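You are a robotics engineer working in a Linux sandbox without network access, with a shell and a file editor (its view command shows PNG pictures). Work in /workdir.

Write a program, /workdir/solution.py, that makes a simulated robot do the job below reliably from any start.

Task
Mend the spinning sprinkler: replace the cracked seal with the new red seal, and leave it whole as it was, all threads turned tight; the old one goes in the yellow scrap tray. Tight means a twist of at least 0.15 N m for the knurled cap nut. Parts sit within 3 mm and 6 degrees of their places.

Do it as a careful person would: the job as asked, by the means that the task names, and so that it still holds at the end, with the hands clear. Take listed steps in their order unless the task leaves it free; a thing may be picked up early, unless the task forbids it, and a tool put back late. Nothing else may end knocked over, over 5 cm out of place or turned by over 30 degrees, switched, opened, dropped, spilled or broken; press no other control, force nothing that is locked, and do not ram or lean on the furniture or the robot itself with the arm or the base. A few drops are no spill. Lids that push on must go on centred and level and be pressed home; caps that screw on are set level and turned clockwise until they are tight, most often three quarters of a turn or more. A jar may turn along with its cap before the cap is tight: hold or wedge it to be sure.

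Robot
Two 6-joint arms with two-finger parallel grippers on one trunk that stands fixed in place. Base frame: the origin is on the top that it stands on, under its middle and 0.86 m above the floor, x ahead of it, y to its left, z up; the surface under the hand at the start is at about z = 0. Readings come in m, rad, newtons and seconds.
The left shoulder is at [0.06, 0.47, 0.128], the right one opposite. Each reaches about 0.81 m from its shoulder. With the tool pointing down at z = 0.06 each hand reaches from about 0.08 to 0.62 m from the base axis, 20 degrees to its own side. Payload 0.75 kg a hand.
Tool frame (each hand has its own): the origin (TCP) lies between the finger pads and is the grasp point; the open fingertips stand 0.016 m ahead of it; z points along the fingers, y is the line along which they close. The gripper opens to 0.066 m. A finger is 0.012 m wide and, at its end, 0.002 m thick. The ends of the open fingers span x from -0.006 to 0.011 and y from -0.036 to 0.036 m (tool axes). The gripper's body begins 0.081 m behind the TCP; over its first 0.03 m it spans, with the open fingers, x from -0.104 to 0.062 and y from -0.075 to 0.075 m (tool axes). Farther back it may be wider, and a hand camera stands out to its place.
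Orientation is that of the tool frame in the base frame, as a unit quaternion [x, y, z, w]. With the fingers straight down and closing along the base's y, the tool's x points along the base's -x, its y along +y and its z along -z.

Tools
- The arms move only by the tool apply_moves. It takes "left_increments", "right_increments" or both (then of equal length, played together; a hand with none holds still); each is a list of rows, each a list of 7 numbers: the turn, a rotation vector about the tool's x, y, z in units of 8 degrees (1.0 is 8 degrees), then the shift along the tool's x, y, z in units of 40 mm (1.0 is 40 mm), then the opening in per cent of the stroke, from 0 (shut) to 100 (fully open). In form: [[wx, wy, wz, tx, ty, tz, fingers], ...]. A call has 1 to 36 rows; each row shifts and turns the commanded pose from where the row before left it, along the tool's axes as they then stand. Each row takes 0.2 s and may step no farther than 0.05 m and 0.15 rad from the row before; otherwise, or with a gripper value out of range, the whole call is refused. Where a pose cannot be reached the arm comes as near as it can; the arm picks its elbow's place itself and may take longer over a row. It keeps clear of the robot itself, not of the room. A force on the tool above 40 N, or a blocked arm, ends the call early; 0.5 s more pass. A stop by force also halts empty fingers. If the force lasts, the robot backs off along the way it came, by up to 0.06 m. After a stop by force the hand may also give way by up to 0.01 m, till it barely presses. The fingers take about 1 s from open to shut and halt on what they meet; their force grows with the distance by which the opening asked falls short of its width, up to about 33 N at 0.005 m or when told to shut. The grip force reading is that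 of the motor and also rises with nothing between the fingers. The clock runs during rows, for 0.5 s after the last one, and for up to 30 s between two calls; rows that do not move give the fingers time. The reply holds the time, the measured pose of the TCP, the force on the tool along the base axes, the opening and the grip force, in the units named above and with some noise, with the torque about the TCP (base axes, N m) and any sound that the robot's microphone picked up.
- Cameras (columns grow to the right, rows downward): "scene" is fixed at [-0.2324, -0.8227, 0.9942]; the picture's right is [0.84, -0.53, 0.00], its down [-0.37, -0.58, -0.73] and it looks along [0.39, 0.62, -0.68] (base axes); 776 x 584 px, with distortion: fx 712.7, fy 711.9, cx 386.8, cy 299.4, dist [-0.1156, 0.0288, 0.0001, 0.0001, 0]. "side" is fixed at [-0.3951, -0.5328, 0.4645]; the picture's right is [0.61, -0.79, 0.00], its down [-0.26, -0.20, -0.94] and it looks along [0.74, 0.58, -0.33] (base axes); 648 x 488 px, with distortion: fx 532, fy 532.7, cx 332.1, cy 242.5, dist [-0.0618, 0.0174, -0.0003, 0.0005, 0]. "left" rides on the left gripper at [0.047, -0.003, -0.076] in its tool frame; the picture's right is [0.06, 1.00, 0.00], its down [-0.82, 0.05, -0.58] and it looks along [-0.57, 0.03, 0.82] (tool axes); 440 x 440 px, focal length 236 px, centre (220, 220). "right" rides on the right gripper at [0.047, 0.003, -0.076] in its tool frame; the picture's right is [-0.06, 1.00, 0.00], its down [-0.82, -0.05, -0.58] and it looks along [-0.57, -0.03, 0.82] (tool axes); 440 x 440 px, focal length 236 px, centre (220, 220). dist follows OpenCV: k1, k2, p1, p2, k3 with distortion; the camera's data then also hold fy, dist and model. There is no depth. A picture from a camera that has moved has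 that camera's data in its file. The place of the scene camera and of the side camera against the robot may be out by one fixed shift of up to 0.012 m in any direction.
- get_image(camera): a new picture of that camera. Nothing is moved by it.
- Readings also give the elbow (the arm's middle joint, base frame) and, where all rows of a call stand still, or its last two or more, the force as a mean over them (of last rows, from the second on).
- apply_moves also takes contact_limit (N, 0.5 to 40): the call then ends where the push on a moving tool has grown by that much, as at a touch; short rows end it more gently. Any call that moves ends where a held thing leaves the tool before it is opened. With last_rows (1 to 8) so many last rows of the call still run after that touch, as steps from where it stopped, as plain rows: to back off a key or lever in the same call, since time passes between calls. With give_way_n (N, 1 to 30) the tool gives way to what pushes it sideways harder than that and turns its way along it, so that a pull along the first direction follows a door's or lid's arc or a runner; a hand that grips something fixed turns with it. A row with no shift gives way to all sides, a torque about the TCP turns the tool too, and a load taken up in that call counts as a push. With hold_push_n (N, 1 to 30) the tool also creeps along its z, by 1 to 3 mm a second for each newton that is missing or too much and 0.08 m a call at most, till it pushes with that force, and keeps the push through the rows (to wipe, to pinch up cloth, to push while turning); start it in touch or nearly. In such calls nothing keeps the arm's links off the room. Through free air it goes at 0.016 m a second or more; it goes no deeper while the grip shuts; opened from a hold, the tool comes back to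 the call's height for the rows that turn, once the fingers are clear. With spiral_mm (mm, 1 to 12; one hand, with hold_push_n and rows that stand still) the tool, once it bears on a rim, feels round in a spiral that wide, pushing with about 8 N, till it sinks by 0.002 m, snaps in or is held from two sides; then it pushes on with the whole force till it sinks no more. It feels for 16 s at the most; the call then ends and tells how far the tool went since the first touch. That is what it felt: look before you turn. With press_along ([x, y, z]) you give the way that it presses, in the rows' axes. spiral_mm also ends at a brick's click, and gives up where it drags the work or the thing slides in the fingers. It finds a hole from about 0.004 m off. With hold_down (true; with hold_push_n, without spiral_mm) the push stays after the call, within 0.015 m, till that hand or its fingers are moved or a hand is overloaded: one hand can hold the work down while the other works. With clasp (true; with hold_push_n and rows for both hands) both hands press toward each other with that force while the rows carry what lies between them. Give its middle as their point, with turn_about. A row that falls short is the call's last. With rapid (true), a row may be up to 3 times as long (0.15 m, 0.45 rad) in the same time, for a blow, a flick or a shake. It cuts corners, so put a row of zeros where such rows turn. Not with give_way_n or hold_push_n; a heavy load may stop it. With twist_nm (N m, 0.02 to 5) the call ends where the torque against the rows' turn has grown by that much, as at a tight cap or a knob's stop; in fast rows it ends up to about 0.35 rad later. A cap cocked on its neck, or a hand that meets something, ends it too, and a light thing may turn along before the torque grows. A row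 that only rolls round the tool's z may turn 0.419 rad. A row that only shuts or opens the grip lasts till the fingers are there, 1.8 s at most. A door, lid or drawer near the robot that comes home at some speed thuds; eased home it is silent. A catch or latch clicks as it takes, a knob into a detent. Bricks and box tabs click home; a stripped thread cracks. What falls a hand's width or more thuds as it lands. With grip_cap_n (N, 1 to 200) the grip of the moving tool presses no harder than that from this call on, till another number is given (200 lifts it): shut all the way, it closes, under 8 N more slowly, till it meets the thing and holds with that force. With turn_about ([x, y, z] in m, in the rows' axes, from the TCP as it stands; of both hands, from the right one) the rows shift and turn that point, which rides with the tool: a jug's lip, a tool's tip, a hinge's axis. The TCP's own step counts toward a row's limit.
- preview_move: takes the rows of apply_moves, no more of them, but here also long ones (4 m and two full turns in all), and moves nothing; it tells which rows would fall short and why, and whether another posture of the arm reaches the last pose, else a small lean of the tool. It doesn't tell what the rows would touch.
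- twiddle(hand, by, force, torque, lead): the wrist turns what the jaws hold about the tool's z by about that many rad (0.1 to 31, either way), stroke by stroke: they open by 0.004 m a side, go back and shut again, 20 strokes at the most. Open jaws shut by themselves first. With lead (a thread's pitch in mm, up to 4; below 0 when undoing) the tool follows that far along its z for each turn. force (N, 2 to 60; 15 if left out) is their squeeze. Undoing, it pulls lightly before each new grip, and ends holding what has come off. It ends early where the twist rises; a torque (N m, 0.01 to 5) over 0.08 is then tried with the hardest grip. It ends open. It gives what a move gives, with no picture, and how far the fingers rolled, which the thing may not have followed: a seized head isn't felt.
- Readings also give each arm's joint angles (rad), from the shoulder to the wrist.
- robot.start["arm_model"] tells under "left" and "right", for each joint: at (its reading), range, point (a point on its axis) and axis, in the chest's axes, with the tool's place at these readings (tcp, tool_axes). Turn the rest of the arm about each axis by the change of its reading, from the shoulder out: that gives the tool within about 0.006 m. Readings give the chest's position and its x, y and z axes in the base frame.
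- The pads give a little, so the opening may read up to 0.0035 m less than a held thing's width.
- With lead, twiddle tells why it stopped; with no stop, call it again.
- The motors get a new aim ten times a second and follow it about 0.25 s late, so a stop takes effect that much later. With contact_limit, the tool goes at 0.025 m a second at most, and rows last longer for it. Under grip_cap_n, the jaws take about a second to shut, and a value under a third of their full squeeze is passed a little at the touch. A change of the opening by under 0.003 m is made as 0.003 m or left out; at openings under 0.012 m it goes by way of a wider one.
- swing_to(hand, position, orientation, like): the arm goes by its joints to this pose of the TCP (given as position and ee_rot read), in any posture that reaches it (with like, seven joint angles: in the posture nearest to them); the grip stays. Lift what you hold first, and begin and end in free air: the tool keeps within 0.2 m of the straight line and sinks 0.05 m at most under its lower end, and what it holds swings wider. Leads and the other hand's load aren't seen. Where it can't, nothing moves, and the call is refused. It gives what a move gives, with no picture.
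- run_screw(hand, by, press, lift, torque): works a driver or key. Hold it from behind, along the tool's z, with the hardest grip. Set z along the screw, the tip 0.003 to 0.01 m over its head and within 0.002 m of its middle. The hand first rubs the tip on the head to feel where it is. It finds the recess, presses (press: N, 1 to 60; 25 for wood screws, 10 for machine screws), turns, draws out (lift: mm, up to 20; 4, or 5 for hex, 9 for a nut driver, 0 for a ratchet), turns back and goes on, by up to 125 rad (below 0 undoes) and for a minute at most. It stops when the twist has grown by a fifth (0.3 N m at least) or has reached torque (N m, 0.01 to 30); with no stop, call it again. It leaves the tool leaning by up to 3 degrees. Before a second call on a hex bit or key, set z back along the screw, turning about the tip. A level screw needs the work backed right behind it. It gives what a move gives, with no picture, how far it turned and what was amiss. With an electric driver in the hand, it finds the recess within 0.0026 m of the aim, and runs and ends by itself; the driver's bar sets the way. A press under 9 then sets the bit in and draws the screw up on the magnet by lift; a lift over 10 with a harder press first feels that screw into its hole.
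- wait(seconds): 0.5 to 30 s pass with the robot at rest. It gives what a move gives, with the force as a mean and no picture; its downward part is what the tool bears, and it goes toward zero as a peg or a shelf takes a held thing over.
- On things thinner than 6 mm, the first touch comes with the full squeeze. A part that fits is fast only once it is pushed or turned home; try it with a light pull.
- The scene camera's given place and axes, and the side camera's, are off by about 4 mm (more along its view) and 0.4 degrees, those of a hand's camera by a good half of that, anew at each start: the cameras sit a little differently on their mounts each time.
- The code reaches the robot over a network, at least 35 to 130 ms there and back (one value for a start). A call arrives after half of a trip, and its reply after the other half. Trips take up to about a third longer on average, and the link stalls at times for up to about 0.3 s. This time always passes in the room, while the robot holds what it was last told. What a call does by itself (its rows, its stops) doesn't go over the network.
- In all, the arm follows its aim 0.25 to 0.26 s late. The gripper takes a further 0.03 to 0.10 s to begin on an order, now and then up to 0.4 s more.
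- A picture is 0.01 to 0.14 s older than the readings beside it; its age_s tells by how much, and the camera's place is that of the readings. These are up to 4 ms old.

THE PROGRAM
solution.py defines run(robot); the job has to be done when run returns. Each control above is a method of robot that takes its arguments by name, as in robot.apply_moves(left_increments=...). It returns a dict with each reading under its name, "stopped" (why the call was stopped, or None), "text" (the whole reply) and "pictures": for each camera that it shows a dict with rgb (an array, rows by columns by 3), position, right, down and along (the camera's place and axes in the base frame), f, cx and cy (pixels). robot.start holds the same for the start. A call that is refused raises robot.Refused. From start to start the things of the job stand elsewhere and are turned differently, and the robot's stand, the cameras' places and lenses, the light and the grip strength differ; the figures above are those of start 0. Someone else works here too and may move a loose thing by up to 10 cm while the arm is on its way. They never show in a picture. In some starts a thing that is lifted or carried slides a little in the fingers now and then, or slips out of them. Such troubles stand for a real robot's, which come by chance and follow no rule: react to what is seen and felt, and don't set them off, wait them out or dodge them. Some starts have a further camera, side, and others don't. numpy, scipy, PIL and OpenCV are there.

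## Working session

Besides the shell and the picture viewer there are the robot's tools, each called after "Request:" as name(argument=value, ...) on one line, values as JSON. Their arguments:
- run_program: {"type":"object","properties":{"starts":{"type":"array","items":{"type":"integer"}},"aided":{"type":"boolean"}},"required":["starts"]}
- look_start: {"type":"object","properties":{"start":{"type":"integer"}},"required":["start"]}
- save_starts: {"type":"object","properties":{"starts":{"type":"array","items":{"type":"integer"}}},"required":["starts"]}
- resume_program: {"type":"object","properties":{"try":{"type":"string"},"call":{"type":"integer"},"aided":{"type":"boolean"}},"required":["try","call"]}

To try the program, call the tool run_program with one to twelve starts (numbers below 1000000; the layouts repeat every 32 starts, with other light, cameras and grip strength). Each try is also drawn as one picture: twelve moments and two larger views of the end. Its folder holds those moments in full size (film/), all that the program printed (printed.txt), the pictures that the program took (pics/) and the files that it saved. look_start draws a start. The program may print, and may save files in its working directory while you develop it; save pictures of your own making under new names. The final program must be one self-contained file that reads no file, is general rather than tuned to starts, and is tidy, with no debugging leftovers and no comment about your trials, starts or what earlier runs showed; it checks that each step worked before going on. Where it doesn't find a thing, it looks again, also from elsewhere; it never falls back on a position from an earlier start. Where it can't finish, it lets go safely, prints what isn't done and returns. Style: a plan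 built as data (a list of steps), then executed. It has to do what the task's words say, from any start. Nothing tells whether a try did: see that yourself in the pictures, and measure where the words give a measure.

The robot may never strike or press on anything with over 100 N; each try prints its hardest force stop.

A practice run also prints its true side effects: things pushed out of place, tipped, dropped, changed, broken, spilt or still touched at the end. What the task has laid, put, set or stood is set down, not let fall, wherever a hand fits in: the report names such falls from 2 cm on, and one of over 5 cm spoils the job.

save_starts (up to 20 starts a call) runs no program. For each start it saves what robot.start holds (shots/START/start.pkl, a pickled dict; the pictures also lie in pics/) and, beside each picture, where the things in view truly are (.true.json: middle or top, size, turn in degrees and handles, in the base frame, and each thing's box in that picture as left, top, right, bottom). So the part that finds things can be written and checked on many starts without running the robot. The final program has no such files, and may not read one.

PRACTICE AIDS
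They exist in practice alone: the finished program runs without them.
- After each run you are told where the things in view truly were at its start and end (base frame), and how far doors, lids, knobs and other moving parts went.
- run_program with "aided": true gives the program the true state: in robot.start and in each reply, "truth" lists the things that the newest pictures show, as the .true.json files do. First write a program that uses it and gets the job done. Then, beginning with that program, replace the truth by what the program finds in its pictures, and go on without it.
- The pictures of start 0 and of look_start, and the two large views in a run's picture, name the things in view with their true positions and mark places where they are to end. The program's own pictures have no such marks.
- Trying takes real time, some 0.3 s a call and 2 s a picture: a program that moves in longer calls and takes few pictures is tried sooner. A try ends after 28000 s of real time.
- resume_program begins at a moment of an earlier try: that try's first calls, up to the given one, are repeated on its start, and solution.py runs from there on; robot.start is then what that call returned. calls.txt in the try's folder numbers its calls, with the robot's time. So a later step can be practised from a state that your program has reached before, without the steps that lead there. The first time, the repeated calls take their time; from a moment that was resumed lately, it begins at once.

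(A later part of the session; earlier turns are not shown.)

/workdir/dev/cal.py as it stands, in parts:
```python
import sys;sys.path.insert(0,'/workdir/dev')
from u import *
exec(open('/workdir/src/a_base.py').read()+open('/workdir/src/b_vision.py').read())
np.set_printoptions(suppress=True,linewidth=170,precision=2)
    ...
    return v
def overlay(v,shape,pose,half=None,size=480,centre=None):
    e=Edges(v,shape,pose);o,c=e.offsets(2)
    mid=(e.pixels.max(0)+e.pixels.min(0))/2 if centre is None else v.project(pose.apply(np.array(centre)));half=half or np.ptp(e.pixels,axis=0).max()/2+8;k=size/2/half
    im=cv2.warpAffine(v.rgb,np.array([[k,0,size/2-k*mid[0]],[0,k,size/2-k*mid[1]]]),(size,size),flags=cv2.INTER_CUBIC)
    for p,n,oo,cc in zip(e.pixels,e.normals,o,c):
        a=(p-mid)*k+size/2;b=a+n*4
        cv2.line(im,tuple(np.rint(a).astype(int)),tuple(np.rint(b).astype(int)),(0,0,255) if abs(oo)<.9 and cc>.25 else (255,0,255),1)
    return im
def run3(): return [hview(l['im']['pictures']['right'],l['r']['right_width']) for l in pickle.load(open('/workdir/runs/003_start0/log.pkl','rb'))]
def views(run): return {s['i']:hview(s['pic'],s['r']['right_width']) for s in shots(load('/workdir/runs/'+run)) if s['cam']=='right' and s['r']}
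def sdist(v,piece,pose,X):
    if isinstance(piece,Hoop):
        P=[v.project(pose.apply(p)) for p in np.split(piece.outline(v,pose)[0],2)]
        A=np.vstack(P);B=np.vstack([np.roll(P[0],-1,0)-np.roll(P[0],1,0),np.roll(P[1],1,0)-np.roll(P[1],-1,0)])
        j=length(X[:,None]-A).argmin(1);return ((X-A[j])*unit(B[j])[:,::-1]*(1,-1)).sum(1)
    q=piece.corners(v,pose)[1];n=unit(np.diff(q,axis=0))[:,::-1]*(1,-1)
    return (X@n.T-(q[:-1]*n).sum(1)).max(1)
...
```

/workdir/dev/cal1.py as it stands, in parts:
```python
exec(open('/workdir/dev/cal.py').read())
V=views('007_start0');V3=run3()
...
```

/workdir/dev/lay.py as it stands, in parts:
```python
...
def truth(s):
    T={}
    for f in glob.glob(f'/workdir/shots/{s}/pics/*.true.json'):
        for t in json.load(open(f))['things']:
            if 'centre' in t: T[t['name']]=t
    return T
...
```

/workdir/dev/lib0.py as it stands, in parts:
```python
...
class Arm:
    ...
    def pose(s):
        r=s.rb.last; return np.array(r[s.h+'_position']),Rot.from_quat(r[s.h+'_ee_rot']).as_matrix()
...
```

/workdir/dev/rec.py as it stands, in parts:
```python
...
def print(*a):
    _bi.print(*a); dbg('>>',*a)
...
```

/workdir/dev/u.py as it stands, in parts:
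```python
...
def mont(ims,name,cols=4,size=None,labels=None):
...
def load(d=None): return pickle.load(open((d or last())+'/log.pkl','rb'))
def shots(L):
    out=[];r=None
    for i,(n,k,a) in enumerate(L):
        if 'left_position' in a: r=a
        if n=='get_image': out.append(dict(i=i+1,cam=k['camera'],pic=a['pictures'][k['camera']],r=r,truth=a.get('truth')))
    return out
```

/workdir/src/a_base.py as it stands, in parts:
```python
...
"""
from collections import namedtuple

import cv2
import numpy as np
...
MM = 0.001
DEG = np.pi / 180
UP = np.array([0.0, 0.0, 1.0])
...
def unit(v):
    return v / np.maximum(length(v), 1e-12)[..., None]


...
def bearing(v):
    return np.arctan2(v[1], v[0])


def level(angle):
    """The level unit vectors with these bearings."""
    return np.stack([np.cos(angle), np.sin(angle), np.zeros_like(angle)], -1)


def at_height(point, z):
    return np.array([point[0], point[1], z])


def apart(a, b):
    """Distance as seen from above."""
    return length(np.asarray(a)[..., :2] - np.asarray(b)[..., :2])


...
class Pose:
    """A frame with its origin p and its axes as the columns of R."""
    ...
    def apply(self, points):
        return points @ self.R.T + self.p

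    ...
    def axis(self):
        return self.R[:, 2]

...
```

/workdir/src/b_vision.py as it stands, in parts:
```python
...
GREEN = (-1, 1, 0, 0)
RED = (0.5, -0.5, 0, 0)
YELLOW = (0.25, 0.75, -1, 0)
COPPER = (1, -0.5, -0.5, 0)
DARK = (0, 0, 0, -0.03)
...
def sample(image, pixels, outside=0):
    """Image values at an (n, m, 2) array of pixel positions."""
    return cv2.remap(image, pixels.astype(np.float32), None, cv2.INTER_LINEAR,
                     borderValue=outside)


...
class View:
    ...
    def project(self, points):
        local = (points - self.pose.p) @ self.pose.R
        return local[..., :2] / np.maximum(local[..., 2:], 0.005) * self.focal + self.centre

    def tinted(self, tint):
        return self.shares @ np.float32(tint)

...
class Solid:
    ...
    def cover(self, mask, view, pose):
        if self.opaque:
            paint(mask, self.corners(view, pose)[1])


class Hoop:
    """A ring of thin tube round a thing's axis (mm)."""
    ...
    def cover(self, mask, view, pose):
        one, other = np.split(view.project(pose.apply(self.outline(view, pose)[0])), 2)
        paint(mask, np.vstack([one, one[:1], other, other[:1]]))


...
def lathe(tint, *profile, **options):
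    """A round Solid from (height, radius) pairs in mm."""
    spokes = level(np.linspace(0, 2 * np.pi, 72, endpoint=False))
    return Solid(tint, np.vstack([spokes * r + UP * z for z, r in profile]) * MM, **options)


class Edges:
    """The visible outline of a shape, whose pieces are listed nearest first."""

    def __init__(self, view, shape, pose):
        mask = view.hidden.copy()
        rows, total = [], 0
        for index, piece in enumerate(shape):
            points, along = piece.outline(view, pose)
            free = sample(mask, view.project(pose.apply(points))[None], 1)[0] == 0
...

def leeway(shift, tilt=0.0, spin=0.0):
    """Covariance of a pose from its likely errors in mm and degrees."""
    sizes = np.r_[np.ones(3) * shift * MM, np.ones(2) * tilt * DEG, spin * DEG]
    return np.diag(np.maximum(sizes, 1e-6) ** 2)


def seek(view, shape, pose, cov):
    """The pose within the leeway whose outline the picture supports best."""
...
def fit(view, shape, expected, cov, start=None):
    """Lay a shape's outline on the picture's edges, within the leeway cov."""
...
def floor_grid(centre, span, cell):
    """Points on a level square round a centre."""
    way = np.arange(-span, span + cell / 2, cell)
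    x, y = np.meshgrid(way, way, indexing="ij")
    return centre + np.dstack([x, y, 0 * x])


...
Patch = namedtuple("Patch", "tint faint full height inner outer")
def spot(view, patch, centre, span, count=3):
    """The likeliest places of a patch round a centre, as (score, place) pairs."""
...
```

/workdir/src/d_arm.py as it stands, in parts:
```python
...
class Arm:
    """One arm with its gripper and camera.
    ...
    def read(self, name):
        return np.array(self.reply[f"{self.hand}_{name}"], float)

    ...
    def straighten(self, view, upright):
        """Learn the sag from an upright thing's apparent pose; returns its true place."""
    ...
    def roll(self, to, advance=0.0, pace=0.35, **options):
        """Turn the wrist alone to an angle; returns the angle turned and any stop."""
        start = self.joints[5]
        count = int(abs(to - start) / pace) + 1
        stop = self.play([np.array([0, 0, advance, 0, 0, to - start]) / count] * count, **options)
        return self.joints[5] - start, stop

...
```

View /workdir/v.png

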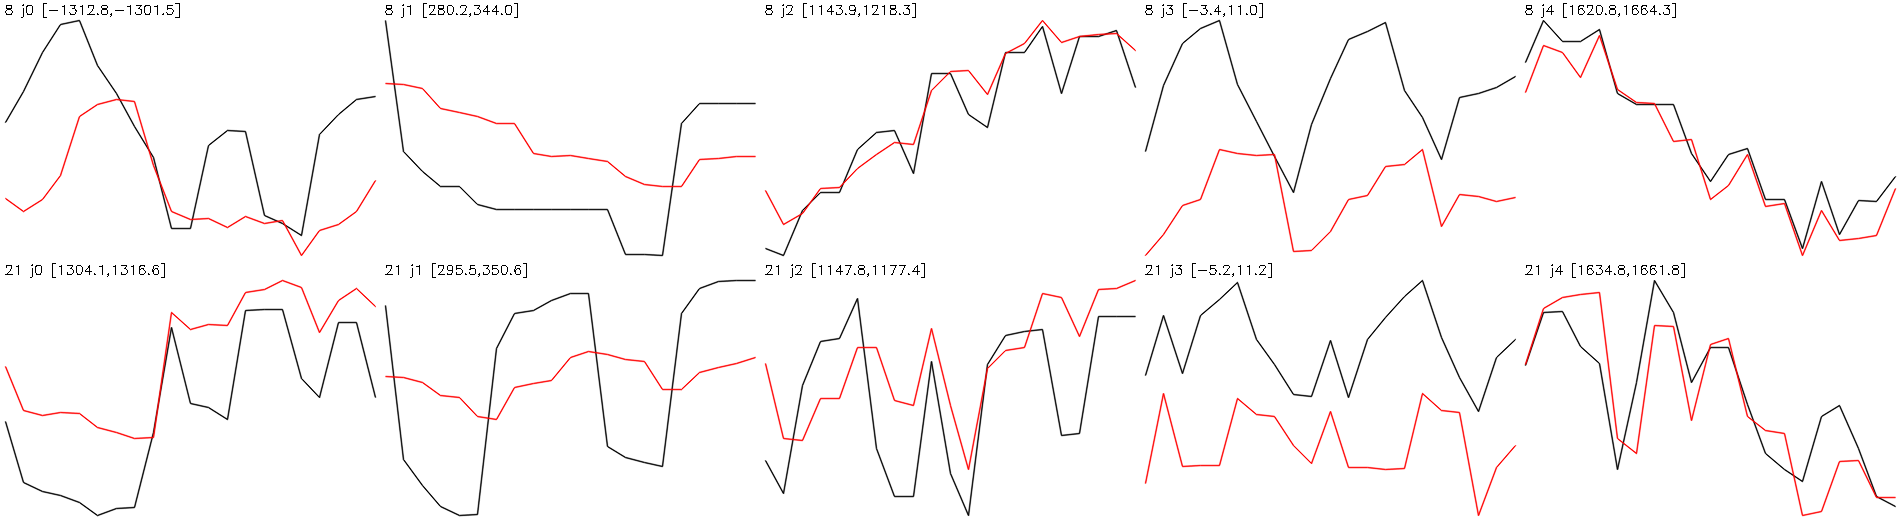

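```bash
cd /workdir && python3 - <<'E'
import pickle,numpy as np,cv2
S=pickle.load(open('shots/0/start.pkl','rb'));p=S['pictures']['scene']
K=np.array([[p['f'],0,p['cx']],[0,p['fy'],p['cy']],[0,0,1]])
for uv in ((247,372),(228,340),(150,238),(137,246),(163,230),(65,130),(20,20),(80,45)):
    x=cv2.undistortPoints(np.array([[uv]],float),K,np.array(p['dist']))[0,0];d=np.column_stack([p['right'],p['down'],p['along']])@np.r_[x,1];c=np.array(p['position'])
    print(uv,(c-d*c[1]/d[1]).round(3))
s=open('src/b_vision.py').read()
s=s.replace("RED = (0.5, -0.5, 0, 0)","RED = (0.6, -0.9, 0.3, 0)").replace("COPPER = (1, -0.5, -0.5, 0)","COPPER = (1, -0.5, -0.5, 0.005)")
s=s.replace('''    def tinted(self, tint):''','''    def behind(self, pieces, pose):
        """The same view with what these pieces cover masked out."""
        view = copy(self)
        view.hidden = self.hidden.copy()
        for piece in pieces:
            piece.cover(view.hidden, view, pose)
        return view

    def tinted(self, tint):''')
s=s.replace('''class Edges:''','''def raised(piece, height):
    piece = copy(piece)
    piece.points = piece.points + UP * height
    return piece


class Edges:''')
s=s.replace('''def leeway(shift, tilt=0.0, spin=0.0):
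    """Covariance of a pose from its likely errors in mm and degrees."""
    sizes = np.r_[np.ones(3) * shift * MM, np.ones(2) * tilt * DEG, spin * DEG]
    return np.diag(np.maximum(sizes, 1e-6) ** 2)
''','''def leeway(shift, tilt=0.0, along=(0, 0, 0)):
    """Covariance of a pose from its likely errors in mm and degrees."""
    sizes = np.r_[np.ones(3) * shift * MM, np.ones(2) * tilt * DEG, 0]
    along = np.r_[along, 0, 0, 0] * MM
    return np.diag(np.maximum(sizes, 1e-6) ** 2) + np.outer(along, along)
''')
s+='''def spoke_bearing(view, pose, tint, root, end, half_width, count):
    """The bearing in a thing's frame of its spokes, which run from root to end (r, z in mm)."""
    angles = np.arange(720) * DEG / 2
    radius, height = np.linspace(root, end, 16).T[..., None, None]
    middle, across = radius * level(angles) + height * UP, level(angles + np.pi / 2) * half_width
    image = view.tinted(tint)
    pixels = [view.project(pose.apply((middle + k * across) * MM)) for k in (-1.4, -0.6, 0.6, 1.4)]
    a, b, c, d = (sample(image, p) for p in pixels)
    free = sum(sample(view.hidden, p, 1) for p in pixels) == 0
    score = (np.clip(np.minimum(b - a, c - d), 0, 0.15) * free).mean(0).reshape(count, -1).sum(0)
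    score = sum(np.roll(score, k) * (7 - abs(k)) for k in range(-6, 7))
    return angles[score.argmax()]


def bare_table(view, grid):
    """Which points of a grid the view shows free of anything big and pale."""
    pixels = view.project(grid)
    pale = np.uint8(view.root.min(2) > np.sqrt(135))
    pale = cv2.morphologyEx(pale | view.hidden, cv2.MORPH_CLOSE, np.ones((9, 9), np.uint8))
    _, regions, sizes, _ = cv2.connectedComponentsWithStats(1 - pale)
    bare = np.uint8((sizes[regions, cv2.CC_STAT_AREA] > 12000) & (regions > 0))
    return (sample(bare, pixels) > 0) & (apart(grid, view.pose.p) < 0.6)


'''
open('src/b_vision.py','w').write(s)
s=open('src/a_base.py').read()
s=s.replace("from collections import namedtuple\n","from collections import namedtuple\nfrom copy import copy\n")
open('src/a_base.py','w').write(s)
E
cat > src/c_parts.py <<'E'
# --------------------------------------------------------- the things' shapes

class Thing:
    """Something to be found.  A part's frame is at the middle of its underside.

    room: the radius that it takes up on the table.
    seat: the height of its underside when it is on the sprinkler.
    hold: how far above its underside the tool grips it.
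    """

    def __init__(self, name, patch, room, shape=(), seat=0.0, hold=0.0):
        self.name, self.patch, self.room = name, patch, room
        self.shape, self.seat, self.hold = shape, seat, hold


SEAL_PROFILE = (0, 13.6), (0.6, 14.2), (13.4, 14.2), (14, 13.6)
RED_WALL = lathe(RED, *SEAL_PROFILE)
BLACK_WALL = lathe(DARK, *SEAL_PROFILE)
CAP = lathe(YELLOW, (0, 13.35), (15.3, 13.35), (19.7, 12), (21.8, 10.75), (23.6, 8.8),
            (24.9, 6.2), (25.8, 3.2))
HUB = lathe(YELLOW, (0.25, 12.2), (0.9, 12.85), (50.1, 12.85), (50.75, 12.2))
HUB_BORE = lathe(DARK, (50.75, 5.95))
RING = Hoop(COPPER, 18.4, 65.2, 2.78)
FOOT = lathe(GREEN, (0, 71.7), (8.8, 71.7))
SHAFT = lathe(YELLOW, (84, 5.85), (134.9, 5.85))
THREAD = lathe(YELLOW, (137, 4.8), (143.65, 4.8), (145.5, 3.97))

NEW_SEAL = Thing("red seal", Patch(RED, 0.06, 0.10, 12, 0, 15), 0.06,
                 [RED_WALL], seat=0.070, hold=0.021)
OLD_SEAL = Thing("cracked seal", Patch(DARK, -0.33, -0.26, 10, 0, 15), 0.02,
                 [BLACK_WALL], seat=0.070, hold=0.019)
ROTOR = Thing("rotor", Patch(COPPER, 0.04, 0.12, 18, 62, 68), 0.12,
              [HUB_BORE, HUB, RING], seat=0.084, hold=0.039)
NUT = Thing("cap nut", Patch(YELLOW, 0.09, 0.14, 12, 0, 14), 0.02,
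            [CAP], seat=0.136, hold=0.022)
TRAY = Thing("scrap tray", Patch(YELLOW, 0.10, 0.17, 20, 0, 60), 0.08)
SPRINKLER = Thing("sprinkler", Patch(GREEN, 0.05, 0.10, 5, 0, 72), 0.12, [FOOT])

SEATED_RING = raised(RING, ROTOR.seat)
SPINDLE_TOP = 0.146
PITCH = 1.5 * MM / (2 * np.pi)
THREAD_LENGTH = 9 * MM


def rotor_bearing(view, pose):
    """Which way one of the rotor's three arms points."""
    angle = spoke_bearing(view, pose, COPPER, (22, 10.9), (58, 16.5), 3.6, 3)
    return bearing(pose.R @ level(angle))


def hose_bearing(view, base):
    """Which way the foot's hose connector points."""
    return spoke_bearing(view, Pose(base), (0, 1, -1, 0), (22, 55), (48, 55), 6.5, 1)


E
cat > dev/off.py <<'E'
import sys;sys.path.insert(0,'/workdir/dev')
from u import *
exec(''.join(open(f).read() for f in sorted(glob.glob('/workdir/src/*.py'))))
np.set_printoptions(suppress=True,linewidth=170,precision=2)
def dbg(*a): pass
_c=open('/workdir/dev/cal.py').read();exec(_c[_c.index('def overlay'):_c.index('def run3')]);exec(_c[_c.index('def sdist'):])
def start(s): return pickle.load(open(f'/workdir/shots/{s%32}/start.pkl','rb'))
def arms(s): R=type('R',(),dict(start=start(s)));return {h:Arm(R,h) for h in ('left','right')}
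def rundir(r): return r if '/' in r else glob.glob('/workdir/runs/%03d_start%s'%(int(r.split(':')[0]),r.split(':')[1]))[0]
def pics(r,only=None):
    d=rundir(r);A=arms(int(d.split('start')[1]));L=load(d);out={}
    for x in shots(L):
        if only is not None and x['i'] not in only or x['cam'] not in A: continue
        a=A[x['cam']];a.reply=x['r'];e=L[x['i']-1][2];a.__dict__.update(e['state']);v=a.view(x['pic']);v.rgb=x['pic']['rgb'];v.arm=copy(a);v.truth=x['truth'];v.pic=x['pic']
        v.fits=[(n,v.pose@Pose(*p[0]),v.pose@Pose(*p[1]),c,su,se) for n,p,c,su,se in e.get('fits',[])];out[x['i']]=v
    return out
E
cat > /tmp/a.py <<'E'
exec(open('/workdir/dev/off.py').read())
from lay import truth
ims=[];ov=[]
for s in (2,8,13,19,21,24,30,31):
    V=list(pics(f'11:{s}').values());T=truth(s);grid=floor_grid(np.array([.15,0,0]),.6,.01);bare=np.zeros(grid.shape[:2],bool)
    for v,v0 in ((V[2],V[0]),(V[4],V[1])):
        R=[]
        for sc,pl in spot(v,SPRINKLER.patch,np.array([.15,0,0]),.4):
            g=Pose(pl);cov=leeway(6,0,25*unit(pl-v.pose.p));f=fit(v,[FOOT],g,cov+leeway(0,3.5),seek(v,[FOOT],g,cov));g=Pose(f.pose.p);sh=[SEATED_RING,FOOT]
            R.append((fit(v,sh,g,leeway(6,3.5),seek(v,sh,g,leeway(0,3.5,4*unit(pl-v.pose.p)))),sc))
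        f=max(R,key=lambda f:f[0].support)[0];ov.append(overlay(v,sh,f.pose,size=240))
        b=v.arm.straighten(v,f.pose)
        print(s,[(round(float(x[1]),2),round(float(x[0].support),2)) for x in R],f.pose.axis[:2]/DEG,(b-at_height(T['knurled cap nut']['centre'],0))/MM,end=' ')
        for th,n in ((NEW_SEAL,'red seal'),(TRAY,'yellow scrap tray')):
            print(n[:3],[(round(float(sc),2),int(apart(pl,T.get(n,{'centre':[.152,-.067]})['centre'])/MM)) for sc,pl in spot(v,th.patch,at_height([.15,0],b[2]),.4,2)],end=' ')
        print()
        bare|=bare_table(v,grid)|bare_table(v.arm.view(v0.pic),grid)
    ims.append(np.uint8(bare[::-1,::-1])*255)
mont(ov+ims,'v.png',8,(240,240))
E
python3 /tmp/a.py
```

```text
(247, 372) [-0.001  0.     0.054]
(228, 340) [-0.022 -0.     0.147]
(150, 238) [-0.099  0.     0.393]
(137, 246) [-0.119  0.     0.388]
(163, 230) [-0.078  0.     0.399]
(65, 130) [-0.161  0.     0.583]
(20, 20) [-0.172  0.     0.719]
(80, 45) [-0.118  0.     0.677]
2 [(0.59, 0.8), (0.21, 0.21), (0.19, 0.21)] [0.38 1.6 ] [-8.65  1.48 -3.07] red [(0.63, 6), (0.21, 532)] yel [(0.45, 34), (0.21, 170)] 
2 [(0.49, 0.64), (0.34, 0.39), (0.25, 0.22)] [ 3.72 -1.94] [-6.43 -8.67  1.67] red [(0.7, 20), (0.41, 8)] yel [(0.6, 17), (0.24, 305)] 
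8 [(0.78, 0.67), (0.23, 0.2)] [ 0.2  -0.89] [-0.64  4.7  -6.42] red [(0.71, 5)] yel [(0.51, 24), (0.32, 78)] 
8 [(0.72, 0.68), (0.18, 0.2), (0.15, 0.09)] [ 2.39 -2.67] [-7.56 -5.08 -2.87] red [(0.7, 4), (0.47, 12)] yel [(0.58, 30), (0.37, 379)] 
13 [(0.73, 0.55)] [-3.22 -1.38] [20.44  5.84  0.08] red [(0.6, 23), (0.21, 32)] yel [(0.36, 69), (0.26, 32)] 
13 [(0.64, 0.84), (0.21, 0.15), (0.19, 0.33)] [-1.41  0.25] [-5.1   5.92 -1.91] red [(0.85, 7), (0.22, 16)] yel [(0.62, 8), (0.33, 244)] 
19 [(0.72, 0.78)] [-0.97 -0.72] [ 5.05  9.51 -5.16] red [(0.42, 8), (0.15, 6)] yel [(0.49, 22), (0.4, 37)] 
19 [(0.63, 0.79)] [-5.27  1.93] [ 16.93   3.74 -11.13] red [(0.7, 20), (0.4, 29)] yel [(0.49, 31), (0.38, 32)] 
21 [(0.61, 0.77), (0.22, 0.18), (0.17, 0.09)] [ 1.26 -0.31] [-4.37  6.7  -0.51] red [(0.69, 14), (0.42, 27)] yel [(0.63, 9), (0.23, 428)] 
21 [(0.67, 0.82), (0.18, 0.32), (0.15, 0.09)] [-1.4   0.63] [ 3.16 -3.98 -1.22] red [(0.83, 5), (0.15, 19)] yel [(0.51, 36), (0.49, 25)] 
24 [(0.58, 0.75), (0.29, 0.26), (0.18, 0.15)] [-2.67 -1.56] [ 2.37 -1.52 -0.38] red [(0.75, 6), (0.26, 20)] yel [(0.62, 12), (0.23, 319)] 
24 [(0.59, 0.77), (0.21, 0.14), (0.16, 0.17)] [-2.98 -1.37] [5.59 2.12 0.16] red [(0.61, 7), (0.16, 22)] yel [(0.55, 44), (0.37, 22)] 
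30 [(0.69, 0.79), (0.16, 0.25)] [0.96 1.65] [-2.09  5.45 -3.4 ] red [(0.76, 6)] yel [(0.52, 22), (0.36, 39)] 
30 [(0.76, 0.83)] [-1.59 -1.12] [  6.73 -12.08  -1.29] red [(0.67, 16), (0.6, 21)] yel [(0.5, 2), (0.3, 468)] 
31 [(0.6, 0.78), (0.23, 0.27), (0.22, 0.12)] [0.74 0.46] [-12.11 -11.78   0.99] red [(0.16, 13)] yel [(0.48, 38), (0.37, 38)] 
31 [(0.76, 0.84)] [ 0.12 -0.48] [ 24.36 -19.23  -1.76] red [(0.74, 26), (0.29, 29)] yel [(0.49, 27), (0.32, 35)] 
```

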